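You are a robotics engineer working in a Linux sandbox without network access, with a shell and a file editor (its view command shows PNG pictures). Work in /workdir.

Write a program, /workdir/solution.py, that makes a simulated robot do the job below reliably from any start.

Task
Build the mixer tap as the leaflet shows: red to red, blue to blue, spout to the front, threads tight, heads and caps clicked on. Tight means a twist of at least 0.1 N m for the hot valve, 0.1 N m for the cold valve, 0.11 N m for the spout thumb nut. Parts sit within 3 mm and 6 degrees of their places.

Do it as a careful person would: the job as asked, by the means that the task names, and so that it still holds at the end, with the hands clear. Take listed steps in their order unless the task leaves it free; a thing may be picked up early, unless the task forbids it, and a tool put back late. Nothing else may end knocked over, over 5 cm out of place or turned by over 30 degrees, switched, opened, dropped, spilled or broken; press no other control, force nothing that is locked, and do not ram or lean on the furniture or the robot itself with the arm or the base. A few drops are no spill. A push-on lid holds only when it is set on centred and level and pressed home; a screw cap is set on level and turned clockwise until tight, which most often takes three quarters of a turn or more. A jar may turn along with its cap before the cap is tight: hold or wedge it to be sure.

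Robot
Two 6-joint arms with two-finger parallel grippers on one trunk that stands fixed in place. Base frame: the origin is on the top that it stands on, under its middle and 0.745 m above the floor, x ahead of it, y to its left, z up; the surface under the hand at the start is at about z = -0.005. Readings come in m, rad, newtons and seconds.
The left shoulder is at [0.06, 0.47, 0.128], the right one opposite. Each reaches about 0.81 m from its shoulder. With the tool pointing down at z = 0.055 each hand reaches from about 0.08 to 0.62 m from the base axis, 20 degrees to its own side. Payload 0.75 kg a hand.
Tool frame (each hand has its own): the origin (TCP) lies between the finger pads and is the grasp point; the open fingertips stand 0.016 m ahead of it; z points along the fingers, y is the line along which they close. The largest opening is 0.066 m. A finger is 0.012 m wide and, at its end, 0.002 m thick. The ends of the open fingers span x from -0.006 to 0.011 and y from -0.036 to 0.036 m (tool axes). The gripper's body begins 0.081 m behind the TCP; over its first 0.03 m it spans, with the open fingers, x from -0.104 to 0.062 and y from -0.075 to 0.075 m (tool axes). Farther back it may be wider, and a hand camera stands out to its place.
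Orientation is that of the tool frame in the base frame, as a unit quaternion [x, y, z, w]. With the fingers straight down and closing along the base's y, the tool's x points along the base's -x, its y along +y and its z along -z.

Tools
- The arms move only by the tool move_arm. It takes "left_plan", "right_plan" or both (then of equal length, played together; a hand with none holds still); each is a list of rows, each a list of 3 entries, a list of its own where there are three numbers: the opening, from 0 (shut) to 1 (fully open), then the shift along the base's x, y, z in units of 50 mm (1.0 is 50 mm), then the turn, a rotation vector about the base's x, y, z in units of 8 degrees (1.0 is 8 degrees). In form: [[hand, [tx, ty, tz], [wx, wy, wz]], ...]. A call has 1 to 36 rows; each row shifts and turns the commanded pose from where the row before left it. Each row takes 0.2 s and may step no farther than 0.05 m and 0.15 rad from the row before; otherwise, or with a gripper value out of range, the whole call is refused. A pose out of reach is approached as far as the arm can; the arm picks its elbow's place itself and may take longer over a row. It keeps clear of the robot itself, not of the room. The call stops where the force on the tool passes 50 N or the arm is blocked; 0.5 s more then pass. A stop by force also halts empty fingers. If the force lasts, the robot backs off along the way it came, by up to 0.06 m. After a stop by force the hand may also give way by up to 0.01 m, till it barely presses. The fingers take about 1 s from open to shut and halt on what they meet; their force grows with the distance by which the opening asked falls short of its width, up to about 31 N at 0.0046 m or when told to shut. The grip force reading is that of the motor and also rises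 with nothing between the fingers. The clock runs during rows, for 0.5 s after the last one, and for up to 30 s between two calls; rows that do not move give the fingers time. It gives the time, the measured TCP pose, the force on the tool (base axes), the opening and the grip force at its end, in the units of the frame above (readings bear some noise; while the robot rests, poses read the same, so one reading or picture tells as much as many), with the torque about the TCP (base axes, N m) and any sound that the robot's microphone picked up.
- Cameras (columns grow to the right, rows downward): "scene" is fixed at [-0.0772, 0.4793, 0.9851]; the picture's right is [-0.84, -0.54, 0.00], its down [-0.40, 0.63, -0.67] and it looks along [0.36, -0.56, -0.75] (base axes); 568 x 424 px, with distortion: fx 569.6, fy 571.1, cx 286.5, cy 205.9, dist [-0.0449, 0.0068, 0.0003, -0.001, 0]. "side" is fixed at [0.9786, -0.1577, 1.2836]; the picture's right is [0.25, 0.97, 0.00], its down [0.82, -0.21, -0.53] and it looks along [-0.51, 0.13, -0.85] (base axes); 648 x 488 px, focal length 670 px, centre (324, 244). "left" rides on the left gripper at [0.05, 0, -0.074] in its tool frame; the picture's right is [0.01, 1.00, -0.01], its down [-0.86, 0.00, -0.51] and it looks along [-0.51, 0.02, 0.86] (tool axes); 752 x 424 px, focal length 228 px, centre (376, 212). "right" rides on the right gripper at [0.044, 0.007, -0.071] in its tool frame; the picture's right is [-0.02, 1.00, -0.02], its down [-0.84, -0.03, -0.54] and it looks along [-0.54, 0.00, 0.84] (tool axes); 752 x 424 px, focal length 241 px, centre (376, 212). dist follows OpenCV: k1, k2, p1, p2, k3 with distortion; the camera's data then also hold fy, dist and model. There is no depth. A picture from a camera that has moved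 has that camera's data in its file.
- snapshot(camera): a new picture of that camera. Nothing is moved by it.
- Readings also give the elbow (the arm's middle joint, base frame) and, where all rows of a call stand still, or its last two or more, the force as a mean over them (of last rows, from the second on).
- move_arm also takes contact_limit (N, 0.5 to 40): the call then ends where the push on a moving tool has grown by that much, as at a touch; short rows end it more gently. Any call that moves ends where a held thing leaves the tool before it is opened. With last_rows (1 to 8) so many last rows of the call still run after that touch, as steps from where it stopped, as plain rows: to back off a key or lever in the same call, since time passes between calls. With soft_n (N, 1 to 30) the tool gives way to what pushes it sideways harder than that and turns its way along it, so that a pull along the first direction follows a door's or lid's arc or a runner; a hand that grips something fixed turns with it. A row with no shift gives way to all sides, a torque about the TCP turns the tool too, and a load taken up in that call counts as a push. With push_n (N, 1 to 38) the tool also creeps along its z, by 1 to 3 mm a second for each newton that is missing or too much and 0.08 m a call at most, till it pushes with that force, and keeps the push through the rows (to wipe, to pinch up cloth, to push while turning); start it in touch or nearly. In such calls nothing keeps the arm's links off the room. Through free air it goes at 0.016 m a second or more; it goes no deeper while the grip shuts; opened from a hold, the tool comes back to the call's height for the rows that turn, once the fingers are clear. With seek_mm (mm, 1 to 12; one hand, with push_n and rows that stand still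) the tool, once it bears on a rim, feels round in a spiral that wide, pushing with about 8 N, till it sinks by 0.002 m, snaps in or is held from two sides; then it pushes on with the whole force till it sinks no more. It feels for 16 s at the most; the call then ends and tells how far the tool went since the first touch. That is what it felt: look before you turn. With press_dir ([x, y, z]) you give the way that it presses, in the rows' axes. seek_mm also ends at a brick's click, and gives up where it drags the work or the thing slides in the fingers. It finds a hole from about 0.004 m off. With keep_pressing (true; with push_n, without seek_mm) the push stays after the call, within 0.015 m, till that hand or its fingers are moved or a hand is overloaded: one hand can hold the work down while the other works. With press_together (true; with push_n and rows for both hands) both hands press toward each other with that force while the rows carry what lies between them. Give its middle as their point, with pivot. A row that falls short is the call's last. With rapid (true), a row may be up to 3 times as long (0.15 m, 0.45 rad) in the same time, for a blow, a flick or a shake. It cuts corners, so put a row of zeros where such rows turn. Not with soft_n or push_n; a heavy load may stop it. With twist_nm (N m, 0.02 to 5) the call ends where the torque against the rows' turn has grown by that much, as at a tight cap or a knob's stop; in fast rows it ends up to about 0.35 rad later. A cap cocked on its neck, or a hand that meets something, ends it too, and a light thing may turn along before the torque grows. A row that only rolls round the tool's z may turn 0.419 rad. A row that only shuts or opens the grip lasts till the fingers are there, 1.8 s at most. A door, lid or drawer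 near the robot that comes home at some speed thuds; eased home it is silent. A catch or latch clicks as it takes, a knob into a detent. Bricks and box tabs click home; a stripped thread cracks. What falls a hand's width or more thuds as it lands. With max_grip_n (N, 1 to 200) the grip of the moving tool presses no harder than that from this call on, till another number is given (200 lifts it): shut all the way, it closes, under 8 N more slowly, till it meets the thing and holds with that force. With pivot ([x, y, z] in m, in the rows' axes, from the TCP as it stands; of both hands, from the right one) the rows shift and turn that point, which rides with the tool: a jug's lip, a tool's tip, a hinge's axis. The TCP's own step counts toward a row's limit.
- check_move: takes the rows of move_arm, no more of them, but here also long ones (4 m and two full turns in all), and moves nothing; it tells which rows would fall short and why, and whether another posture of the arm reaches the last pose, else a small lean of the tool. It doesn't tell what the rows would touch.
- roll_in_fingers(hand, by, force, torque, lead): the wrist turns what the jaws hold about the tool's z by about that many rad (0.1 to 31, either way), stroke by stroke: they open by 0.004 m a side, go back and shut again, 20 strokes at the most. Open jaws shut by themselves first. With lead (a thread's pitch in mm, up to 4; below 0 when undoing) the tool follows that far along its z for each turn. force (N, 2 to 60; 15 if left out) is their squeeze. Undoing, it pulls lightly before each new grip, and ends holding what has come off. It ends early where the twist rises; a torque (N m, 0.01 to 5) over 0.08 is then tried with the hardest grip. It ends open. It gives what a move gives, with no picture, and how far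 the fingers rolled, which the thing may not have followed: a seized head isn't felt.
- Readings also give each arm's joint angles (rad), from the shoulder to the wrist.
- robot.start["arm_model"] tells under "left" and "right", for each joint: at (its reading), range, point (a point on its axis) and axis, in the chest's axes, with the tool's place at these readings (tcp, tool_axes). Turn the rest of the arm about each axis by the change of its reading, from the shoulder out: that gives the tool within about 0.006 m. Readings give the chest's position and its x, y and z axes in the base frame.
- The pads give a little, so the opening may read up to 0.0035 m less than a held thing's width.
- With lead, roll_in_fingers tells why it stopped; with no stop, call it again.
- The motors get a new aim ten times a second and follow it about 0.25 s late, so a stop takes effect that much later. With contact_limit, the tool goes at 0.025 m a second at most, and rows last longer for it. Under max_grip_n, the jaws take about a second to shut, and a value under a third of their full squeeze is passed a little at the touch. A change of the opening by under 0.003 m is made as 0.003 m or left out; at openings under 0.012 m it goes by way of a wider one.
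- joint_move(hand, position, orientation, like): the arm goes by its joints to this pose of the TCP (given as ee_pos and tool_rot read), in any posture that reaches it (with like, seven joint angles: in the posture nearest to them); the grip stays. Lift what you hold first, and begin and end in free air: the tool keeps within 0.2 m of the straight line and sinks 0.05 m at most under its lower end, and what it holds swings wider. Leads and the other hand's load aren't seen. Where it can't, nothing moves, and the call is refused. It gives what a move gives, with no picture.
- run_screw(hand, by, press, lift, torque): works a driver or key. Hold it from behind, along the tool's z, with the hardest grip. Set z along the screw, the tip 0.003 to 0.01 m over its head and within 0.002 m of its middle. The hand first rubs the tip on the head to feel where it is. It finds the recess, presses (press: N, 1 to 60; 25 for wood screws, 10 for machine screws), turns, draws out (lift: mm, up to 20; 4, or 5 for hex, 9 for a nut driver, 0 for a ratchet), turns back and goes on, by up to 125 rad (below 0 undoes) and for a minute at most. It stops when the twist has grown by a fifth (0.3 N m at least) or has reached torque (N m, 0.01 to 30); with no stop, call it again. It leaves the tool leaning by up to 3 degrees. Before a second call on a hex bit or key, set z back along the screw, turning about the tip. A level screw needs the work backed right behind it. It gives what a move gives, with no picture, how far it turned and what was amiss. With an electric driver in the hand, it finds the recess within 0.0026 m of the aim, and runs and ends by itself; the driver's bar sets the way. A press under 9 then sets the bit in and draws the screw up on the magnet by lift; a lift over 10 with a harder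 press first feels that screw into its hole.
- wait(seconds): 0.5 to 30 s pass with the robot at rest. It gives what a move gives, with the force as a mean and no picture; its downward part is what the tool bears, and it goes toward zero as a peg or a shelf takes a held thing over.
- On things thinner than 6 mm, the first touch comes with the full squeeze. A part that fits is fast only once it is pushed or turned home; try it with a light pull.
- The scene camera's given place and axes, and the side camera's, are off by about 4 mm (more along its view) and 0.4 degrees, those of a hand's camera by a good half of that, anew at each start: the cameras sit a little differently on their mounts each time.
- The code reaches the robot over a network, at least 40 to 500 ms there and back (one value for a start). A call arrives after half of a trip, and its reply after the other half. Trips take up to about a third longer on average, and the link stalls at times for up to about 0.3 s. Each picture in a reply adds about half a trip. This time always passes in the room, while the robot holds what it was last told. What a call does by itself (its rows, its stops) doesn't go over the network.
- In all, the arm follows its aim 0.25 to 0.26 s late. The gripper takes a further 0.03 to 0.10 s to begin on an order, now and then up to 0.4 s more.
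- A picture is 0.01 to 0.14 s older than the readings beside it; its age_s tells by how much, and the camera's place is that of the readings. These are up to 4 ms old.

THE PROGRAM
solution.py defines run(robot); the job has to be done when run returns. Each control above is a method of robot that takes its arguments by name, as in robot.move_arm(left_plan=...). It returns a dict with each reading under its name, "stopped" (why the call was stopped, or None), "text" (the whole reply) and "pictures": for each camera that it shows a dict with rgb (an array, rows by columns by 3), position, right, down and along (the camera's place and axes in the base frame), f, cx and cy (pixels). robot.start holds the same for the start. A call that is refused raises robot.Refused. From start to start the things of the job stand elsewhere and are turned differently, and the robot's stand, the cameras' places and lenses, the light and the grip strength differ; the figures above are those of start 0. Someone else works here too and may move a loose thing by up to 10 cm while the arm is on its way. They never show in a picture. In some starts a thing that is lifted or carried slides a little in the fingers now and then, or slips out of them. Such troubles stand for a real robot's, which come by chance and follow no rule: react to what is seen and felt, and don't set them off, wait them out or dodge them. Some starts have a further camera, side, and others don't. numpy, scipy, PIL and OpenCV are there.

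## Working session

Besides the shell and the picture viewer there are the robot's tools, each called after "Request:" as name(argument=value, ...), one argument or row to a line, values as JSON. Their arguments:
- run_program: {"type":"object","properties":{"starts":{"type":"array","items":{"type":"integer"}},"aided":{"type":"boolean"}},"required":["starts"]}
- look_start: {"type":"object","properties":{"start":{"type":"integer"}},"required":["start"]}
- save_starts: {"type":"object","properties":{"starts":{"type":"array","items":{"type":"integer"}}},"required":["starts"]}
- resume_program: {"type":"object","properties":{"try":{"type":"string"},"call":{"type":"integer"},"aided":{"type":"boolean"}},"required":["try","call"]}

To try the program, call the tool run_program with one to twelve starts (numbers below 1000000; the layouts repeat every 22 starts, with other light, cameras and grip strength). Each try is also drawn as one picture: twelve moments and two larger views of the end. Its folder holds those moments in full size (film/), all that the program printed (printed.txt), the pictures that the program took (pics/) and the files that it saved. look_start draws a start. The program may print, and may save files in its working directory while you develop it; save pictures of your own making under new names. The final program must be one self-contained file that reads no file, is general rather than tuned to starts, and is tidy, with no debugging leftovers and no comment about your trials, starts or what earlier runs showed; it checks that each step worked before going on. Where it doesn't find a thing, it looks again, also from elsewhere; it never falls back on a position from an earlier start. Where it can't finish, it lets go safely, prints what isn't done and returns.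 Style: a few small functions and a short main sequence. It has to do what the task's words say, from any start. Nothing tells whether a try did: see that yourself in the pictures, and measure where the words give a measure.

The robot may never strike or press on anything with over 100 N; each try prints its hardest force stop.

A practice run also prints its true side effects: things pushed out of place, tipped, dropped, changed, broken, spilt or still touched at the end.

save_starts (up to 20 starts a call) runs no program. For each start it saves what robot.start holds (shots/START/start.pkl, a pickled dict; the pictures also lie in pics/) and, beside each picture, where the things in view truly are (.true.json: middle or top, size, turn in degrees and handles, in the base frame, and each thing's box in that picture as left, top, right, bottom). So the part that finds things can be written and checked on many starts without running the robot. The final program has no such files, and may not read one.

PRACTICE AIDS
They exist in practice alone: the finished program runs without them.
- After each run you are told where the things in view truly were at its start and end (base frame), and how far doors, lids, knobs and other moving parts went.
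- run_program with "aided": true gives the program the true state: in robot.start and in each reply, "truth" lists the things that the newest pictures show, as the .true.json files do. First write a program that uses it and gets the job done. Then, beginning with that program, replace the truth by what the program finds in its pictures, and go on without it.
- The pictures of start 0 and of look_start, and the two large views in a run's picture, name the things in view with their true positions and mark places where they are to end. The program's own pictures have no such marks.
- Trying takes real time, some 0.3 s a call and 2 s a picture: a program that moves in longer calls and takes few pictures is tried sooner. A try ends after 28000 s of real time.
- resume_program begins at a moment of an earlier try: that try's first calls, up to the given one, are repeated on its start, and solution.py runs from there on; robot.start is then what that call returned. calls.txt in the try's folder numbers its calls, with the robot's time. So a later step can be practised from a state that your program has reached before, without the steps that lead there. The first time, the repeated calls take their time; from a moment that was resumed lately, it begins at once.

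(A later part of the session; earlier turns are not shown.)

```bash
cd /workdir && wc -l src/*.py && cat src/10_geometry.py src/20_shapes.py src/30_view.py
```

```text
   82 src/10_geometry.py
  159 src/20_shapes.py
  157 src/30_view.py
  258 src/40_arm.py
  103 src/50_bench.py
  200 src/60_parts.py
  384 src/70_work.py
   62 src/80_main.py
 1405 total
"""Builds the mixer tap in the leaflet's order.

Lengths are in mm. The work is planned in the board's frame (origin on its top, x away from the
robot) at the kit's nominal size; every hand picture ties the soft arms to that frame anew.
"""
from dataclasses import dataclass, field, replace
from itertools import product
from operator import itemgetter

import cv2
import numpy as np
from numpy.linalg import inv, norm
from scipy.spatial.transform import Rotation

DEG = np.pi / 180
X, Y, Z = np.eye(3)
RANDOM = np.random.default_rng(0)
by_score = itemgetter(0)


class Trouble(Exception):
    """A step did not work."""


# ---------------------------------------------------------------- poses

def pose(place=(0, 0, 0), turn=(0, 0, 0)):
    T = np.eye(4)
    T[:3, :3] = cv2.Rodrigues(np.array(turn, float))[0]
    T[:3, 3] = place
    return T


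def spin(axis, angle):
    return pose(turn=axis * angle)


def apply(T, points):
    shift = T[:3, 3] if T.ndim == 2 else T[:, None, :3, 3]
    return points @ np.swapaxes(T[..., :3, :3], -1, -2) + shift


def twist(T):
    return np.r_[T[:3, 3], Rotation.from_matrix(T[:3, :3]).as_rotvec()]


def poses_of(twists):
    T = np.tile(np.eye(4), (len(twists), 1, 1))
    T[:, :3, :3], T[:, :3, 3] = Rotation.from_rotvec(twists[:, 3:]).as_matrix(), twists[:, :3]
    return T


def slopes(function, x):
    """How the pose function(x) shifts and turns in its own frame with each entry of x."""
    back = inv(function(x))
    return np.array([twist(back @ function(x + step)) for step in np.eye(len(x)) * 1e-5]).T / 1e-5


def doubt(T, shifts, turns):
    """The covariance of the pose T in its own frame, from mm and degrees along the outer frame's axes."""
    axes = np.kron(np.eye(2), T[:3, :3])
    return axes.T @ np.diag(np.r_[shifts, np.radians(turns)] ** 2) @ axes


def lean(T):
    return np.arccos(np.clip(T[2, 2], -1, 1))


def heading(T):
    return np.arctan2(T[1, 0] - T[0, 1], T[0, 0] + T[1, 1])


def wrap(angle, period=2 * np.pi):
    return (angle + period / 2) % period - period / 2


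def kalman(x, P, H, surprise, information):
    gain = P @ H.T @ information @ inv(np.eye(len(H)) + H @ P @ H.T @ information)
    P = P - gain @ H @ P
    return x + gain @ surprise, (P + P.T) / 2


# ---------------------------------------------------------------- shapes

# How the log of red, green and blue differs between the inside and the outside of an edge.
ANY, WARM, COOL = (0, 0, 0), (1, 0, -1), (-1, 0, 1)
RED, BLUE, GOLD = (0.75, -1.15, 0.4), (-0.6, 0, 0.6), (0, 1.2, -1.2)
DARK, LIGHT = (-0.2, -0.2, -0.2), (0.2, 0.2, 0.2)
RING = np.array([(np.cos(angle), np.sin(angle), 0) for angle in np.arange(0, 360, 4) * DEG])


@dataclass
class Shape:
    solids: list = field(default_factory=list)  # cylinders: radius, foot, top, cue of the outline or None
    rims: list = field(default_factory=list)    # circles: radius, height, cue[, inside lies below (1) or above (-1)]
    boxes: list = field(default_factory=list)   # lowest corner, highest corner, cue of the outline or None
    lines: list = field(default_factory=list)   # start, end, way to the outside, cue
    tubes: list = field(default_factory=list)   # start, end, radius
    arcs: list = field(default_factory=list)    # radius, height, cue, the half toward the eye (1) or away from it (-1)
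    bore: float = 0                             # the radius of a hole along the axis that can be seen through


def port_shape(colour):
    return Shape([(25, 34, 40.5, None), (19, 40, 94.3, None), (19.15, 78.6, 90, colour), (13.7, 94, 97.2, None)],
                 [(24.8, 40.6, ANY), (19.15, 78.6, colour, -1), (19.15, 90, colour, 1), (13.7, 97.1, GOLD)])


def valve_shape(colour):
    return Shape([(7.5, 0, 2, None), (9.2, 1.5, 14, ANY), (9.5, 2.3, 8.2, colour), (16.2, 14, 17, ANY),
                  (14, 17, 30, None), (11.9, 30, 33, colour), (3.9, 33, 59, ANY)],
                 [(8, 0, ANY, -1), (9.5, 2.3, colour, -1), (9.5, 8.2, colour, 1), (16.2, 14, ANY),
                  (11.9, 30, colour, -1), (11.9, 33, colour, 1), (3.3, 59.5, ANY, 1)])


def head_shape(colour):
    return Shape([(12, 0, 9.5, None), (23, 9.5, 22, colour), (21, 22, 26, colour), (18, 26, 32, None)],
                 [(12, 0, ANY), (23, 9.5, colour), (18, 32, ANY), (8.5, 32, ANY)])


def cap_shape(colour):
    return Shape([(7, 0, 5.5, None), (10.4, 5.5, 15.6, colour)], arcs=[(10.45, 15.5, colour, -1), (10.5, 5.7, colour, 1)])


def leaflet_shape(size):
    """The leaflet's stand, in the frame of its sloping face; it is not sized with the kit."""
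    return Shape(boxes=[(np.divide((0, -210, back), size), np.divide((323, 210, 0), size), cue) for back, cue in ((0, WARM), (-160, None))])


def finger_shape(opening):
    """The outline of both fingers, in the frame of their tips."""
    lines = [((15.1, 18.2, -37.1), (8, 2.95, -2), (1, 0.3, 0.3)), ((6, 0.25, 0.1), (-0.5, 0.25, 0), (0, -1, 0.3)),
             ((-3.4, 0.55, -3), (-15.9, 4, -37.1), (-0.3, -1, 0))]
    return Shape(lines=[((a + Y * opening / 2) * side, (b + Y * opening / 2) * side, np.multiply(out, side), DARK)
                        for a, b, out in lines for side in ((1, 1, 1), (1, -1, 1))])


BOARD = Shape(boxes=[((-135, -300, -12), (135, 300, 0), WARM), ((-35, -125, 0), (35, 125, 34), ANY),
                     ((-10, -90, 56), (10, 90, 80), None)])
BLOCK = Shape(rims=[(10.3, 18.2, DARK)], boxes=[((-17, -17, 0), (17, 17, 18.2), ANY)])
POST = Shape([(19.5, 48, 89.6, None), (8.4, 89.6, 134, GOLD), (3, 134, 146, None)], [(19.4, 89.6, ANY), (8.4, 134, ANY)])
SEAL = Shape([(18.8, 0, 4, None)], arcs=[(18.6, 0, DARK, 1), (18.6, 4, DARK, -1), (14.2, 4, LIGHT, 1)])
PEG = Shape([(17, 0, 8, None), (13.1, 8, 15, None)])
PIN = Shape([(7.5, 0, 15, None)])
BEARING = Shape([(19.1, 0, 5, None)], [(18.9, 0, ANY), (18.9, 5, ANY), (9.8, 5, ANY)])
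SHROUD = Shape([(21.5, 0, 22, ANY)], [(21.5, 0, ANY), (21.1, 22, ANY), (4.7, 22, ANY)])
NUT = Shape([(12, 0, 3.5, None), (16.5, 3.5, 13.5, ANY), (14, 13.5, 18, None)], [(16.5, 3.5, ANY), (16.5, 13.5, ANY), (13.5, 18, ANY)])
BEND = np.array([(-19, 0, 18), (-43, 0, 23), (-122, 0, 53.3), (-131, 0, 53), (-149, 0, 34)])
SPOUT = Shape([(18, 0, 39.5, ANY)], [(17.8, 0, ANY), (8.6, 1, ANY), (17.5, 39.5, ANY), (10.4, 39.5, ANY)],
              tubes=[(a, b, 8.7) for a, b in zip(BEND, BEND[1:])], bore=8.8)
TABLE = Shape(boxes=[((-2000, -2000, -200), (2000, 2000, -12), None)])
MAST = Shape([(52, 0, 55, None), (40, 55, 115, None), (24, 115, 700, None)])
PEDESTAL = Shape([(65, 0, 85, None), (88, 85, 200, None)], boxes=[((-200, -102, -20), (102, 102, 5), None)])
FIXED = [(BOARD, pose()), (POST, pose()), (port_shape(RED), pose(Y * 90)), (port_shape(BLUE), pose(Y * -90)),
         (BLOCK, pose((-90, 180, 0))), (BLOCK, pose((-90, -180, 0)))]


def contour(shape, eye):
    """Rows of point, step along the edge, way to the outside and cue, in the shape's frame."""
    lines, rows = list(shape.lines), []
    for radius, height, cue, *side in shape.rims:
        rows.append((RING * radius + Z * height, np.cross(Z, RING) * radius * 4 * DEG, Z * side[0] if side else RING, cue))
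    for radius, height, cue, half in shape.arcs:
        arc = RING[(RING @ eye - radius) * (eye[2] - height) * half > 0]
        rows.append((arc * radius + Z * height, np.cross(Z, arc) * radius * 4 * DEG, arc, cue))
    for (radius, foot, top, cue), side in product(shape.solids, (-1, 1)):
        if cue and norm(eye[:2]) > radius:
            way = spin(Z, np.arctan2(eye[1], eye[0]) + side * np.arccos(radius / norm(eye[:2])))[:3, 0]
            lines.append((way * radius + Z * foot, way * radius + Z * top, way, cue))
    for (start, end, radius), side in product(shape.tubes, (-1, 1)):
        way = np.cross(end - start, eye - start) * side
        lines.append((start + way * radius / norm(way), end + way * radius / norm(way), way / norm(way), ANY))
    for (start, knee, radius), (_, end, _) in zip(shape.tubes, shape.tubes[1:]):
        along, *across = np.linalg.svd([eye - knee])[2]
        arc = RING[::3, :2] @ across
        arc = arc[(arc @ (knee - start) > 0) & (arc @ (knee - end) > 0)]
        rows.append((knee + arc * radius, np.cross(along, arc) * radius * 12 * DEG, arc, ANY))
    for (x, y, foot), (far_x, far_y, top), cue in shape.boxes:
        corners, down = np.array([(x, y, top), (far_x, y, top), (far_x, far_y, top), (x, far_y, top)]), Z * (foot - top)
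        for start, end, outside in zip(corners, np.roll(corners, 1, 0), (-X, -Y, X, Y)):
            if cue and foot < top and (eye - start) @ outside > 0:
                lines += [(start, end, outside, LIGHT), (start + down, end + down, outside, cue)]
            elif cue:
                lines.append((start, end, outside, cue))
    for start, end, outside, cue in lines:
        count = int(norm(np.subtract(end, start)) / 1.5) + 1
        step = np.subtract(end, start) / count
        rows.append((start + (np.arange(count)[:, None] + 0.5) * step, step, outside, cue))
    return np.vstack([np.hstack(np.broadcast_arrays(*row)) for row in rows])


def hidden(points, eye, bodies):
    """Which points lie behind one of the bodies (pairs of shape and pose)."""
    behind = np.zeros(len(points), bool)
    for shape, T in bodies:
        start = apply(inv(T), points)
        ray = apply(inv(T), eye) - start + 1e-9
        nearest = -(start[:, :2] * ray[:, :2]).sum(1) / (ray[:, :2] ** 2).sum(1)
        for radius, foot, top, _ in shape.solids:
            first, last = np.sort(np.clip((np.array([[foot + 0.2], [top - 0.2]]) - start[:, 2]) / ray[:, 2], 0, 1), 0)
            passing = norm(start[:, :2] + np.array([first, nearest.clip(first, last), last])[..., None] * ray[:, :2], axis=2)
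            behind |= (last > first) & (passing.min(0) < radius - 0.3) & (passing.max(0) > shape.bore)
        for low, high, _ in shape.boxes:
            first, last = np.sort([(np.add(low, 0.3) - start) / ray, (np.add(high, -0.3) - start) / ray], 0)
            behind |= last.min(1).clip(0, 1) > first.max(1).clip(0, 1)
    return behind


def distance(points, bodies):
    """How far each point lies from the nearest of the bodies; below zero inside one."""
    nearest = np.full(points.shape[:-1], np.inf)
    for shape, T in bodies:
        local = apply(inv(T), points)
        out, up = np.hypot(local[..., 0], local[..., 1]), local[..., 2]
        gaps = [np.stack([out - radius, np.maximum(foot - up, up - top)]) for radius, foot, top, _ in shape.solids]
        gaps += [np.moveaxis(np.maximum(low - local, local - high), -1, 0) for low, high, _ in shape.boxes]
        for start, end, radius in shape.tubes:
            share = ((local - start) @ (end - start) / norm(end - start) ** 2).clip(0, 1)
            gaps.append(norm(local - start - share[..., None] * (end - start), axis=-1)[None] - radius)
        for gap in gaps:
            nearest = np.minimum(nearest, np.sqrt((gap.clip(0) ** 2).sum(0)) + np.minimum(gap.max(0), 0))
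    return nearest


def skin(shape):
    """Points that span the shape."""
    rings = [RING[::6] * radius + Z * height for radius, foot, top, _ in shape.solids for height in (foot, top)]
    return np.vstack(rings + [np.linspace(start, end, 6) - Z * radius for start, end, radius in shape.tubes])


def floor(points):
    """The height of the board or the table under each point."""
    return np.where((np.abs(points[..., :2]) < (135, 300)).all(-1), 0, -12)


def resting(shape, T):
    """The pose (or poses) T, let down till the shape touches the floor."""
    points, T = apply(T, skin(shape)), T.copy()
    T[..., 2, 3] += (floor(points) - points[..., 2]).max(-1)
    return T


# ---------------------------------------------------------------- pictures

def camera_pose(picture):
    axes = np.array([picture[name] for name in ("right", "down", "along")]).T
    return pose(np.array(picture["position"]) * 1000, Rotation.from_matrix(axes).as_rotvec())


def tinted(log_rgb, colour):
    return ((log_rgb @ colour - 0.17) / 0.15).clip(0, 1)


class View:
    """A picture with its camera's pose T."""

    def __init__(self, picture, T):
        self.T = T
        self.focal = np.array([picture["f"], picture.get("fy", picture["f"])])
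        self.centre = np.array([picture["cx"], picture["cy"]]) - 0.5
        self.bend = picture.get("dist", (0, 0))
        self.rgb = cv2.GaussianBlur(picture["rgb"].astype(np.float32), (0, 0), 0.8)
        self.log = np.log(self.rgb + 24)
        self.clear = np.pad(np.ones(np.array(self.rgb.shape[:2]) - 6, np.uint8), 3)
        self.gradients = {}

    def pixels(self, local):
        flat = local[..., :2] / np.maximum(local[..., 2:], 1)
        if self.bend[0]:
            r2 = np.minimum((flat ** 2).sum(-1, keepdims=True), 1)
            flat = flat * (1 + self.bend[0] * r2 + self.bend[1] * r2 ** 2)
        return np.clip(flat * self.focal + self.centre, -9e3, 9e3)

    def at(self, image, uv):
        u, v = np.moveaxis(np.rint(uv).astype(int), -1, 0)
        return image[v.clip(0, image.shape[0] - 1), u.clip(0, image.shape[1] - 1)]

    def sample(self, image, points):
        return self.at(image, self.pixels(apply(inv(self.T), points)))

    def gleam(self, points):
        """How bright the brighter of these points are, against the picture as a whole."""
        grey = self.rgb.mean(2)
        return np.percentile(self.sample(grey, points), 80) / np.median(grey[self.clear > 0])

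    def cover(self, local):
        """Marks what lies behind the hull of these points (camera frame) as hidden."""
        cv2.fillConvexPoly(self.clear, cv2.convexHull(self.pixels(local).round().astype(np.int32)), 0)

    def project(self, edges, T):
        """Pixels, outward normals and lengths of the edges of a thing at pose (or poses) T."""
        T = inv(self.T) @ T
        uv, ahead, outside = (self.pixels(apply(T, edges[:, :3] + step)) for step in (0, edges[:, 3:6], edges[:, 6:9]))
        length = norm(ahead - uv, axis=-1) + 1e-9
        normal = (ahead - uv)[..., ::-1] * (1, -1) / length[..., None]
        return uv, normal * np.sign((normal * (outside - uv)).sum(-1, keepdims=True)), length

    def edges(self, bodies, others, frame, spacing=3):
        """The bodies' edges that show, about `spacing` pixels apart, in the given frame."""
        rows, eye = [], self.T[:3, 3]
        for shape, T in bodies:
            local, M = contour(shape, apply(inv(T), eye)), inv(frame) @ T
            rows.append(np.c_[apply(M, local[:, :3]), local[:, 3:6] @ M[:3, :3].T, local[:, 6:9] @ M[:3, :3].T, local[:, 9:]])
        rows = np.vstack(rows)
        uv, _, length = self.project(rows, frame)
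        rows = rows[(self.at(self.clear, uv) > 0) & (np.diff(np.cumsum(length) // spacing, prepend=0) > 0)]
        return rows[~hidden(apply(frame, rows[:, :3]), eye, [*bodies, *others])]

    def scores(self, edges, poses, blur):
        """For each of some like poses, how well the picture bears out the edges: 0 for not at all, at most 1."""
        if blur not in self.gradients:
            soft = cv2.GaussianBlur(self.log, (0, 0), blur) * np.hypot(blur, 1) / 10
            self.gradients[blur] = np.dstack([cv2.Sobel(soft, -1, k, 1 - k) * self.clear[..., None] for k in (1, 0)])
        result, cue = [], edges[:, 9:].astype(np.float32)
        nu, nv = self.project(edges, poses[len(poses) // 2])[1].astype(np.float32).T[..., None]
        for batch in np.array_split(inv(self.T) @ poses, len(poses) * len(edges) // 100000 + 1):
            du, dv = np.split(self.at(self.gradients[blur], self.pixels(apply(batch, edges[:, :3]))), 2, -1)
            across, along = du * nu + dv * nv, du * nv - dv * nu
            power, stray, tint = (np.einsum("...i,...i", a, b) for a, b in ((across, across), (along, along), (across, cue)))
            score = np.maximum(power - 3 * stray, 0) / (power + 0.001) * np.where(cue.any(1), np.tanh(-tint / 0.02), 1)
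            result.append(score.sum(-1) / max(len(edges), 12))
        return np.concatenate(result)

    def paint(self, colour, place, known):
        """A mask of where the colour shows round a place, but not on known things."""
        mask = tinted(self.log, colour) * self.clear
        (rows, columns), eye = np.nonzero(mask), self.T[:3, 3]
        rays = np.c_[(np.c_[columns, rows] - self.centre) / self.focal, np.ones(len(rows))] @ self.T[:3, :3].T
        points = eye + rays * (rays @ (place - eye) / (rays ** 2).sum(1))[:, None]
        near = norm(points - place, axis=1) < 45
        near[near] = ~hidden(points[near] + rays[near] * 25, eye, [body for body in known if not body[0].boxes])
        mask[rows, columns] *= near
        return mask

    def overlaps(self, shape, colour, mask, poses):
        """For each of some like poses, how well the shape's faces of that colour cover the mask: 0 to 1."""
        T = inv(self.T) @ poses[len(poses) // 2]
        points = np.vstack([RING * (radius - max(up - top, 0)) + Z * min(up, top) for radius, foot, top, cue in shape.solids
                            if cue == colour for up in np.arange(foot + 0.4, top + radius, 0.8)])
        points, grain = points[~hidden(apply(T, points), np.zeros(3), [(shape, T)])], max(1, self.focal[0] / T[2, 3])
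        points = points[np.unique(self.pixels(apply(T, points)) // grain @ (1, 1e4), return_index=True)[1]]
        return 2 * self.sample(mask, apply(poses, points)).sum(1) / (len(points) + mask.sum() / grain ** 2 + 1)

    def search(self, edges, T, spread):
        """The pose round T that the picture bears out best."""
        def scatter(count, share):
            return poses_of(RANDOM.multivariate_normal(np.zeros(6), spread, count, "ignore") * share)

        edges, best, share = edges[::len(edges) // 120 + 1], T[None], 1.3
        span = np.median(norm(self.project(edges, T @ scatter(30, 1))[0] - self.project(edges, T)[0], axis=-1))
        while span * share > 1:
            count = int(np.clip(15 * (span * share) ** 2, 400, 8000))
            poses = np.insert(best[RANDOM.integers(len(best), size=count)] @ scatter(count, share), count // 2, best[0], 0)
            best = poses[np.argsort(-self.scores(edges, poses, int(np.clip(span * share / 3, 1, 3))))[:12]]
            share /= 2.2
        return best[0]

    def match(self, edges, T, reach):
        """The nearest strong edge across each modelled one: pixel, normal and weight."""
        uv, normal, _ = self.project(edges, T)
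        offsets = np.arange(-reach - 1.5, reach + 1.6, 0.5)
        spots = (uv[:, None] + offsets[:, None] * normal[:, None]).astype(np.float32)
        rgb = cv2.remap(self.rgb, spots, None, cv2.INTER_CUBIC, borderMode=cv2.BORDER_REPLICATE).clip(0) + 24
        step = norm(rgb[:, 3:-1] - rgb[:, 1:-3], axis=2)
        before, here, after = step[:, :-2], step[:, 1:-1], step[:, 2:]
        change, cue = np.log(rgb[:, :-6] / rgb[:, 6:]), edges[:, None, 9:]
        agree = np.where(cue.any(2), np.tanh((change * cue).sum(2) / 0.06).clip(0), 1)
        strength = np.tanh((norm(change, axis=2) - 0.05) / 0.25).clip(0) * agree * ((here > before) & (here >= after))
        best = np.arange(len(uv)), (strength * here ** 0.25 * np.exp(-(offsets[3:-3] / reach) ** 2)).argmax(1)
        shift = offsets[3:-3] + 0.25 * ((after - before) / np.maximum(2 * here - before - after, 1e-6)).clip(-1, 1)
        return uv + shift[best][:, None] * normal, normal, strength[best]

    def fit(self, edges, T, expected, spread):
        """Pulls the pose T onto the picture: pose, what the picture tells of it, and the share of edges found."""
        points, stiffness = edges[:, :3], inv(spread)
        moves = np.array([np.broadcast_to(a, points.shape) for a in np.eye(3)] + [np.cross(a, points) for a in np.eye(3)])
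        for reach in (5, 4, 3, 2, 2):
            found, normal, strength = self.match(edges, T, reach)
            uv = self.pixels(apply(inv(self.T) @ T, points))
            J = ((self.pixels(apply(inv(self.T) @ T, points + 1e-4 * moves)) - uv) * normal).sum(2).T / 1e-4
            gap, strayed, change = ((found - uv) * normal).sum(1), twist(inv(expected) @ T), np.zeros(6)
            for _ in range(4):
                close = 1 / (1 + ((gap - J @ change) * 3 / reach) ** 2)
                weighted = J.T * strength * close * 0.5
                change = np.linalg.solve(weighted @ J + stiffness, weighted @ gap - stiffness @ strayed)
            T = T @ pose(change[:3], change[3:])
        return T, weighted @ J, np.mean(np.minimum(3 * strength, 1) * close)

    def track(self, bodies, others, T, spread):
        """Where the frame T, which carries the bodies, truly is: as `fit` gives it."""
        edges = self.edges(bodies, others, T)
        if len(edges) >= 15:
            found = self.search(edges, T, spread)
            edges = self.edges([(shape, found @ inv(T) @ place) for shape, place in bodies], others, found)
            if len(edges) >= 15:
                return self.fit(edges, found, T, spread)
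        return T, np.zeros((6, 6)), 0.0
```

```bash
cd /workdir && cat src/40_arm.py src/50_bench.py
```

```text
# ---------------------------------------------------------------- arms

TIPS = 16.4                 # the tool's frame here lies at the fingertips, this far ahead of the TCP
UPPER, CRANK, FORE, HAND = np.hypot(60, 300), np.arctan2(60, 300), 300, 200 + TIPS
LOWEST = np.array([-3.0, -1.75, 0.42, -2.9, -1.75, -2.85])
HIGHEST = np.array([3.0, 1.17, 3.0, 2.9, 2.12, 2.85])
PARKED = np.array([0, -0.33, 1.6, 0, 1.87, 0])
DOWN = spin(Y, np.pi)
WIDE = 66
BLADE = np.array([(-3.3, -0.8, 1), (8.7, -0.8, 1), (8.7, 3, 1), (-23, 4.5, -55), (20, 4.5, -55), (20, 27, -55)])
KNUCKLE = np.array([(23, 8, -55), (23, 70, -52), (-25, 5, -70), (19, 70, -76), (-25, 70, -76)])
BODY = np.array([*product(range(-45, 41, 17), (-75, -60, -45, 45, 60, 75), (-97, -115, -135)),
                 *product(np.linspace(-104, 62, 11), range(-30, 31, 15), (-97, -135)),
                 *product((40, 62), (-20, 0, 20), (-85,)), *product((-25, 25), (-25, 25), range(-160, -260, -25))])


def forearm(side, q):
    return pose((60, 470 * side, 128), Z * q[0]) @ spin(Y, q[1]) @ pose((60, 0, 300), Y * q[2]) @ pose(Z * FORE)


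def fingertips(side, q):
    return forearm(side, q) @ spin(Z, q[3]) @ spin(Y, q[4]) @ pose(Z * HAND, Z * q[5])


def joints(side, T, like):
    """The joint angles for the fingertips' pose T in the base frame, with the wrist's posture nearest to `like`."""
    x, y, z = apply(T, -Z * HAND) - (60, 470 * side, 128)
    bend = np.arccos(np.clip((x * x + y * y + z * z - UPPER ** 2 - FORE ** 2) / (2 * UPPER * FORE), -1, 1))
    shoulder = np.arctan2(np.hypot(x, y), z) - np.arctan2(FORE * np.sin(bend), UPPER + FORE * np.cos(bend))
    q = [np.arctan2(y, x), shoulder - CRANK, bend + CRANK]
    R = inv(forearm(side, q)) @ T
    roll = like[3] + wrap(np.arctan2(R[1, 2], R[0, 2]) - like[3], np.pi)
    R = spin(Z, -roll) @ R
    return np.array([*q, roll, np.arctan2(R[0, 2], R[2, 2]), like[5] + wrap(np.arctan2(R[1, 0], R[1, 1]) - like[5])])


def gripper(opening):
    """Points on the outside of the fingers and the gripper's body."""
    finger = np.array([(x, opening / 2 + y, -z) for z in (0, 6, 13, 22, 33, 45, 58, 72)
                       for x in np.linspace(-2.3 - 0.3 * z, 7.7 + 0.2 * z, 3) for y in (1 + 0.2 * z, 2.4 + 0.45 * z)])
    return np.vstack([finger, finger * (1, -1, 1), BODY])


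def on_board(state, T):
    """A pose in the base frame, given in the board's; the state begins with the board's place, heading and size."""
    T = inv(pose(state[:3], Z * state[3])) @ T
    T[:3, 3] /= state[4]
    return T


class Arm:
    """One arm. Its joints read off by errors that the bench learns, and trail their aim by sag and friction."""
    OFFSET = np.array([0.02, 0.012, 0.015, 0.04, 0.04, 0.05])
    DRIFT = np.array([0.0015, 0.003, 0.004, 0.003, 0.003, 0.003])
    MOUNT = np.array([1.5, 1.5, 3, 0.004, 0.004, 0.004])
    SAG = np.array([0, 0.017, 0.008, 0, 0.001, 0])
    FRICTION = np.array([0.0045, 0.009, 0.007, 0.0025, 0.0025, 0.005])

    def __init__(self, bench, name, side):
        self.bench, self.name, self.side = bench, name, side
        self.offset, self.drift, self.shift = np.arange(18).reshape(3, 6) + (5 if side > 0 else 23)
        self.signs = np.array([-side, 1, 1, -side, 1, -side])
        self.sag, self.failures = self.SAG, []
        self.read(bench.robot.start)
        self.aim, self.seen, self.jaws, self.load, self.mount = self.q, self.q, WIDE, None, None

    def read(self, reply):
        """Takes the joints from a reply; the TCP's place is read more finely than they are."""
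        q = np.delete(reply[self.name + "_joint angles"], 2) * self.signs
        miss = apply(inv(fingertips(self.side, q)), np.array(reply[self.name + "_ee_pos"]) * 1000) + Z * TIPS
        self.q = q + np.linalg.pinv(slopes(lambda v: fingertips(self.side, v) @ pose(-Z * TIPS), q)[:3]) @ miss
        self.opening, self.reply = reply[self.name + "_opening"] * 1000, reply
        self.force, self.torque = np.array(reply[self.name + "_wrist_force"]), np.array(reply[self.name + "_ft_torque"])

    def call(self, control, **arguments):
        self.read(self.bench.call(control, **arguments))

    def frame(self, state, q):
        return fingertips(self.side, q + state[self.offset] + state[self.drift])

    def tool(self, q=None):
        return on_board(self.bench.state, self.frame(self.bench.state, self.q if q is None else q))

    def lens(self, state):
        return self.mount @ pose(*state[self.shift].reshape(2, 3))

    def solve(self, T, like=np.zeros(6)):
        state = self.bench.state
        T = pose(state[:3], Z * state[3]) @ pose(T[:3, 3] * (state[4] - 1)) @ T
        return joints(self.side, T, like) - state[self.offset] - state[self.drift]

    def reach(self, T, like):
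        """Like `solve`, but the tool leans outward where the arm is too short for it."""
        q = self.solve(T, like)
        for angle in np.arange(1, 60) * DEG:
            if q[2] > LOWEST[2]:
                break
            across = spin(Z, q[0] - self.bench.state[3])[:3, 1]
            q = self.solve(pose(T[:3, 3], -across * angle) @ pose(-T[:3, 3]) @ T, like)
        return np.clip(q, LOWEST - 0.1, HIGHEST + 0.05)

    def play(self, aims, **options):
        rows, last = [], fingertips(self.side, self.aim) @ pose(-Z * TIPS)
        for aim in aims:
            T = fingertips(self.side, aim) @ pose(-Z * TIPS)
            shift, turn = (T - last)[:3, 3] / 50, twist(T @ inv(last))[3:] / (8 * DEG)
            count = int(max(norm(shift), norm(turn))) + 1
            rows += [[float(self.jaws / WIDE), *np.round([shift / count, turn / count], 6).tolist()]] * count
            last = T
        for first in range(0, len(rows), 36):
            self.call("move_arm", **{self.name + "_plan": rows[first:first + 36]}, **options)
            if self.reply["stopped"]:
                self.aim = self.q - self.sag
                if "left the tool" not in self.reply["stopped"]:
                    raise Trouble(self.reply["stopped"])
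                return self.jump(aims[-1])  # soft parts cause this stop too
        self.aim = aims[-1]

    def jump(self, aim):
        """Goes to an aim by the joints, which also makes it known again after a stop."""
        T = fingertips(self.side, aim) @ pose(-Z * TIPS)
        try:
            self.call("joint_move", hand=self.name, position=(T[:3, 3] / 1000).tolist(),
                      orientation=Rotation.from_matrix(T[:3, :3]).as_quat().tolist(),
                      like=np.insert(aim * self.signs, 2, 0).tolist())
        except self.bench.robot.Refused:
            self.play(np.linspace(self.aim, aim, 16))
        self.aim = aim

    def note_sag(self, change, limit=0.018):
        self.sag = self.SAG + (self.sag + change - self.SAG).clip(-limit, limit)

    def follow(self, path, free=True):
        """Leads the joints along a path, making up for their sag and friction."""
        aims, way = [], np.zeros(6)
        for last, q in zip([self.q, *path], path):
            way = (way + (q - last) / 0.002).clip(-1, 1)
            aims.append(q - self.sag + way * self.FRICTION)
        self.play([*aims, aims[-1]])
        if free and np.abs(self.q - path[-1]).max() < 0.04:
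            self.note_sag(0.6 * (self.q - path[-1]))

    def glide(self, T, step=20, free=True):
        """Moves the tool straight to T and slows down at the end."""
        start, path = self.tool(), [self.q]
        change = twist(inv(start) @ T)
        count = int(max(norm(change[:3]) / step, norm(change[3:]) / 0.1)) + 1
        for share in (*np.arange(1, count) / count, 1 - 0.3 / count, 1):
            path.append(self.reach(start @ pose(*change.reshape(2, 3) * share), path[-1]))
        self.follow(path[1:], free)

    def nudge(self, shift, **options):
        """Shifts the aim without turning it, which the joints follow most smoothly."""
        shift, T = apply(spin(Z, self.bench.state[3]), shift), fingertips(self.side, self.aim)
        self.play([joints(self.side, pose(shift * share) @ T, self.aim) for share in (0.55, 0.85, 1)], **options)

    def inch(self, shift, free=True):
        """Moves the tool by a small shift; the aim goes farther, to take up the slack of friction."""
        J, before, order = np.kron(np.eye(2), self.tool()[:3, :3]) @ slopes(self.tool, self.q), self.q, shift
        slack = 0.75 * self.FRICTION
        for _ in range(12):
            strain = (self.aim + self.sag - self.q).clip(-slack, slack) + np.linalg.pinv(J)[:, :3] @ order
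            order = order + 0.6 * (shift - J[:3] @ (strain - strain.clip(-slack, slack)))
        self.nudge(order)
        strain = self.aim + self.sag - self.q
        moved = self.q - before - (self.q - before).clip(-0.001, 0.001)
        self.note_sag(free * ((strain + 3 * moved).clip(-self.FRICTION, self.FRICTION) - strain))

    def creep(self, goal, within, up=Z):
        """Goes down to a point in short steps and corrects sideways as it goes."""
        held_up = 0
        for _ in range(16):
            height = (self.tool()[:3, 3] - goal) @ up
            miss = goal + up * height - self.tool()[:3, 3]
            if held_up > 7 or -1.8 < height < 0.5 and norm(miss) < within:
                break
            drop = np.clip(height - 2 * max(norm(miss) - within, 0), min(height + 1, 0), 3)
            self.inch((0.65 * miss).clip(-2.5, 2.5) - up * drop)
            held_up = max(0, held_up + drop - 1.5 * abs((self.tool()[:3, 3] - goal) @ up - height))
            within += 0.03

    def sink(self, goal):
        """Goes down to a point, or until something holds the tool up; it yields sideways."""
        held_up = 0
        while held_up < 7 and self.tool()[2, 3] > goal[2] + 0.8:
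            miss = goal - self.tool()[:3, 3]
            self.inch(np.r_[0.5 * (miss - miss.clip(-0.7, 0.7))[:2], max(miss[2], -4)], free=False)
            held_up = max(0, held_up + self.tool()[2, 3] - goal[2] - max(0, -miss[2] - 4))

    def feel_round(self, goal):
        """Circles ever wider over a point with a light push down, till the tool drops into a hole."""
        T = self.tool()
        T[:2, 3] = goal[:2]
        for step in range(40):
            angles = (step + np.array([1, 2, 3]) / 3) * np.pi / 4
            self.follow([self.reach(pose(spin(Z, a)[:3, 0] * a / 5 - Z * 4.5) @ T, self.q) for a in angles], free=False)
            if self.tool()[2, 3] < T[2, 3] - 2:
                return True
        return False

    def insert(self, goal, enough):
        """Works the tool down to a point by feel, and tells whether it got near enough."""
        self.sink(goal)
        while self.tool()[2, 3] > goal[2] + enough and self.feel_round(goal):
            goal = np.r_[self.tool()[:2, 3], goal[2]]
            self.sink(goal)
        return self.tool()[2, 3] < goal[2] + enough

    def clearance(self, tools, bodies):
        points = gripper(self.opening) / self.bench.state[4]
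        for swing in np.linspace(-1.6, 1.6, 7) if self.load else ():  # a load may swing between the fingers
            points = np.vstack([points, apply(spin(Y, swing) @ self.load.in_hand, skin(self.load.shape))])
        return distance(apply(np.array(tools), points), bodies).min()

    def travel(self, q):
        """Goes to these joint angles over whatever stands in the way, and no higher than it must."""
        ends, bodies, ways = [(self.tool(), self.q), (self.tool(q), q)], self.bench.obstacles(self.load), []
        for height in range(int(min(260, *(T[2, 3] for T, _ in ends))), 360 if self.load else 280, 20):
            up, over = (self.reach(pose(Z * max(height - T[2, 3], 0)) @ T, like) for T, like in ends)
            tools = [self.tool(v) for v in np.linspace(up, over, int(np.abs(over - up).max() / 0.04) + 2)]
            ways.append((min(self.clearance(tools, bodies), 20) - 0.01 * height, up, over))
        _, up, over = max(ways, key=by_score)
        if self.tool(up)[2, 3] > self.tool()[2, 3] + 1:
            self.glide(self.tool(up))
        self.note_sag(0, 0.006)
        for between in np.linspace(self.q, over, int(np.abs(over - self.q).max() / 1.3) + 2)[1:]:
            self.jump(between - self.sag)
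        self.glide(ends[1][0])

    def grip(self, opening, **options):
        """Moves the fingers, after taking the strain out of the joints."""
        self.play([self.q - self.sag])
        self.jaws = opening
        self.play([self.aim] * 2, **options)

    def holds(self, part):
        return abs(self.opening / self.bench.state[4] - part.width) < 1.4 + 0.12 * part.width

    def look(self):
        """Takes a picture with the hand's camera and learns from it where the hand truly is."""
        picture = self.bench.call("snapshot", camera=self.name)["pictures"][self.name]
        view = View(picture, None)
        if self.mount is None:
            self.mount = inv(fingertips(self.side, self.q)) @ camera_pose(picture)
            self.bench.learn(View(picture, None), self.lens, [(finger_shape(WIDE + 0.2), pose())], [])
        miss = twist(inv(fingertips(self.side, self.q) @ self.mount) @ camera_pose(picture)) * (1, 1, 1, 500, 500, 500)
        J = slopes(lambda q: fingertips(self.side, q) @ self.mount, self.q).T * (1, 1, 1, 500, 500, 500)
        self.q = self.q + np.linalg.solve(J @ J.T + 2500 * np.eye(6), J @ miss)
        for hull, side in product((BLADE, KNUCKLE), (1, -1)):
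            view.cover(apply(inv(self.lens(self.bench.state)), (hull + Y * self.opening / 2) * (1, side, 1)))
        self.bench.fade(self.drift, self.DRIFT, 0.95 * np.exp(-norm(self.q - self.seen)))
        self.seen = self.q
        held = [(self.load.shape, self.tool() @ self.load.in_hand)] if self.load else []
        view.located = self.bench.learn(view, lambda state: on_board(state, self.frame(state, self.q) @ self.lens(state)),
                                        FIXED, self.bench.loose() + held)
        return view


# ---------------------------------------------------------------- the bench

LOOKOUTS = [(-20, 120, -75), (-130, 200, -10), (-80, 300, -55), (60, 300, -120), (120, 200, -165)]  # x, y, degrees


def find_board(picture):
    """The board's place, heading and size, from the wood's colour in a fixed camera's picture; and how well it fits."""
    view = View(picture, camera_pose(picture))
    ground = np.moveaxis(np.mgrid[-100:720:4, -600:600:4, 7:8], 0, -1)[:, :, 0]
    warmth = view.sample(view.log @ WARM, ground)
    warmth = (warmth - np.median(warmth)).clip(0, 0.4).astype(np.float32) * view.sample(view.clear, ground)
    patch = np.moveaxis(np.mgrid[-220:221:4, -360:361:4, :1], 0, -1)[:, :, 0]
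    found = []
    for turn, size in product(np.arange(-20, 21) * DEG, np.arange(0.9, 1.11, 0.02)):
        outline = floor(apply(spin(Z, -turn), patch) / (size + 0.005)).astype(np.float32)
        _, score, _, (column, row) = cv2.minMaxLoc(cv2.matchTemplate(warmth, outline, cv2.TM_CCOEFF_NORMED))
        found.append((score, [*ground[row, column] - patch[0, 0], turn, size]))
    return max(found)


class Bench:
    """What is known of the board's pose, the arms' errors and the parts."""

    def __init__(self, robot, parts):
        self.robot, self.parts, self.sounds = robot, parts, ""
        self.arms = [Arm(self, "left", 1), Arm(self, "right", -1)]
        self.leaflet = pose((170, 0, -12), -Y * 55 * DEG)
        self.state = np.r_[0, 0, 0, 0, 1, np.zeros(36)]
        self.spread = np.diag(np.r_[10, 12, 5, DEG, 0.015, np.tile(np.r_[Arm.OFFSET, Arm.DRIFT, Arm.MOUNT], 2)] ** 2)

    def call(self, control, **arguments):
        reply = getattr(self.robot, control)(**arguments)
        self.sounds += reply["text"].partition("heard:")[2].partition("\n")[0]
        return reply

    def loose(self, but=None):
        return [(part.shape, part.pose) for part in self.parts if part.pose is not None and part is not but]

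    def obstacles(self, but=None):
        robot = [(MAST, pose()), (PEDESTAL, pose((60, 470, 0))), (PEDESTAL, pose((60, -470, 0)))]
        pegs = [(PIN if part.shape.tubes else PEG, pose(part.peg[:3, 3] * (1, 1, 0))) for part in self.parts if part.peg is not None]
        room = [(TABLE, pose()), (leaflet_shape(self.state[4]), self.leaflet)]
        return [*FIXED, *room, *pegs, *[(shape, on_board(self.state, T)) for shape, T in robot], *self.loose(but)]

    def arms_out(self):
        return [arm for arm in self.arms if np.abs(arm.q - PARKED).max() > 0.15]

    def make_way(self, but=None):
        for arm in self.arms_out():
            if arm is not but:
                arm.travel(PARKED)

    def survey(self, stray):
        """Pictures of the whole bench, from places that differ each time by about `stray`."""
        views = []
        for arm in self.arms:
            self.make_way(arm)
            arm.jaws = WIDE
            for x, y, turn in RANDOM.normal(LOOKOUTS, stray):
                arm.travel(arm.reach(pose((x, y * arm.side, 200), Z * turn * DEG * arm.side) @ DOWN, PARKED))
                views.append(arm.look())
        views = [view for view in views if view.located]
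        self.find_leaflet(views)
        return views

    def find_leaflet(self, views):
        best = self.leaflet[None]
        for share in (1, 0.5, 0.2, 0.08):
            steps = poses_of(RANDOM.normal(0, (20, 50, 0, 0, 0, 0.1), (3000, 6)) * share)
            poses = np.insert(steps @ best[RANDOM.integers(len(best), size=3000)], 1500, best[0], 0)
            edges = [view.edges([(leaflet_shape(self.state[4]), best[0])], FIXED, best[0], 12) for view in views]
            scores = sum(view.scores(some, poses, 2) * len(some) for view, some in zip(views, edges) if len(some))
            best = poses[np.argsort(-scores)[:20]]
        self.leaflet = best[0]

    def fade(self, entries, size, kept):
        """Lets some entries of the state wander, as they do with an arm's posture."""
        self.state[entries] *= kept
        self.spread[entries] *= kept
        self.spread[:, entries] *= kept
        self.spread[entries, entries] += (1 - kept ** 2) * size ** 2

    def learn(self, view, camera, bodies, others):
        """Corrects the state so that the bodies, seen from camera(state), lie where the view shows them."""
        def trial(shove):
            P = self.spread + np.diag(np.r_[shove, shove, 0, shove / 300, np.zeros(37)] ** 2)
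            found, information, quality = view.track(bodies, others, view.T, H @ P @ H.T)
            return quality - 0.027 * shove ** 0.5, found, information, P

        view.T, H, expected = camera(self.state), -slopes(camera, self.state), self.state
        trials = [trial(0.1), trial(5)]  # the board can slide
        if max(trials, key=by_score)[0] < 0.55:
            trials += [trial(12), trial(25)]
        quality, found, information, P = max(trials, key=by_score)
        if quality > 0.37:
            for _ in range(2):
                surprise = twist(inv(view.T) @ found @ inv(view.T) @ camera(self.state)) + H @ (self.state - expected)
                self.state = expected + P @ H.T @ np.linalg.solve(H @ P @ H.T, surprise)
            self.spread = kalman(self.state, P, H, surprise, information)[1]
            view.T = camera(self.state)
        return quality > 0.37
```

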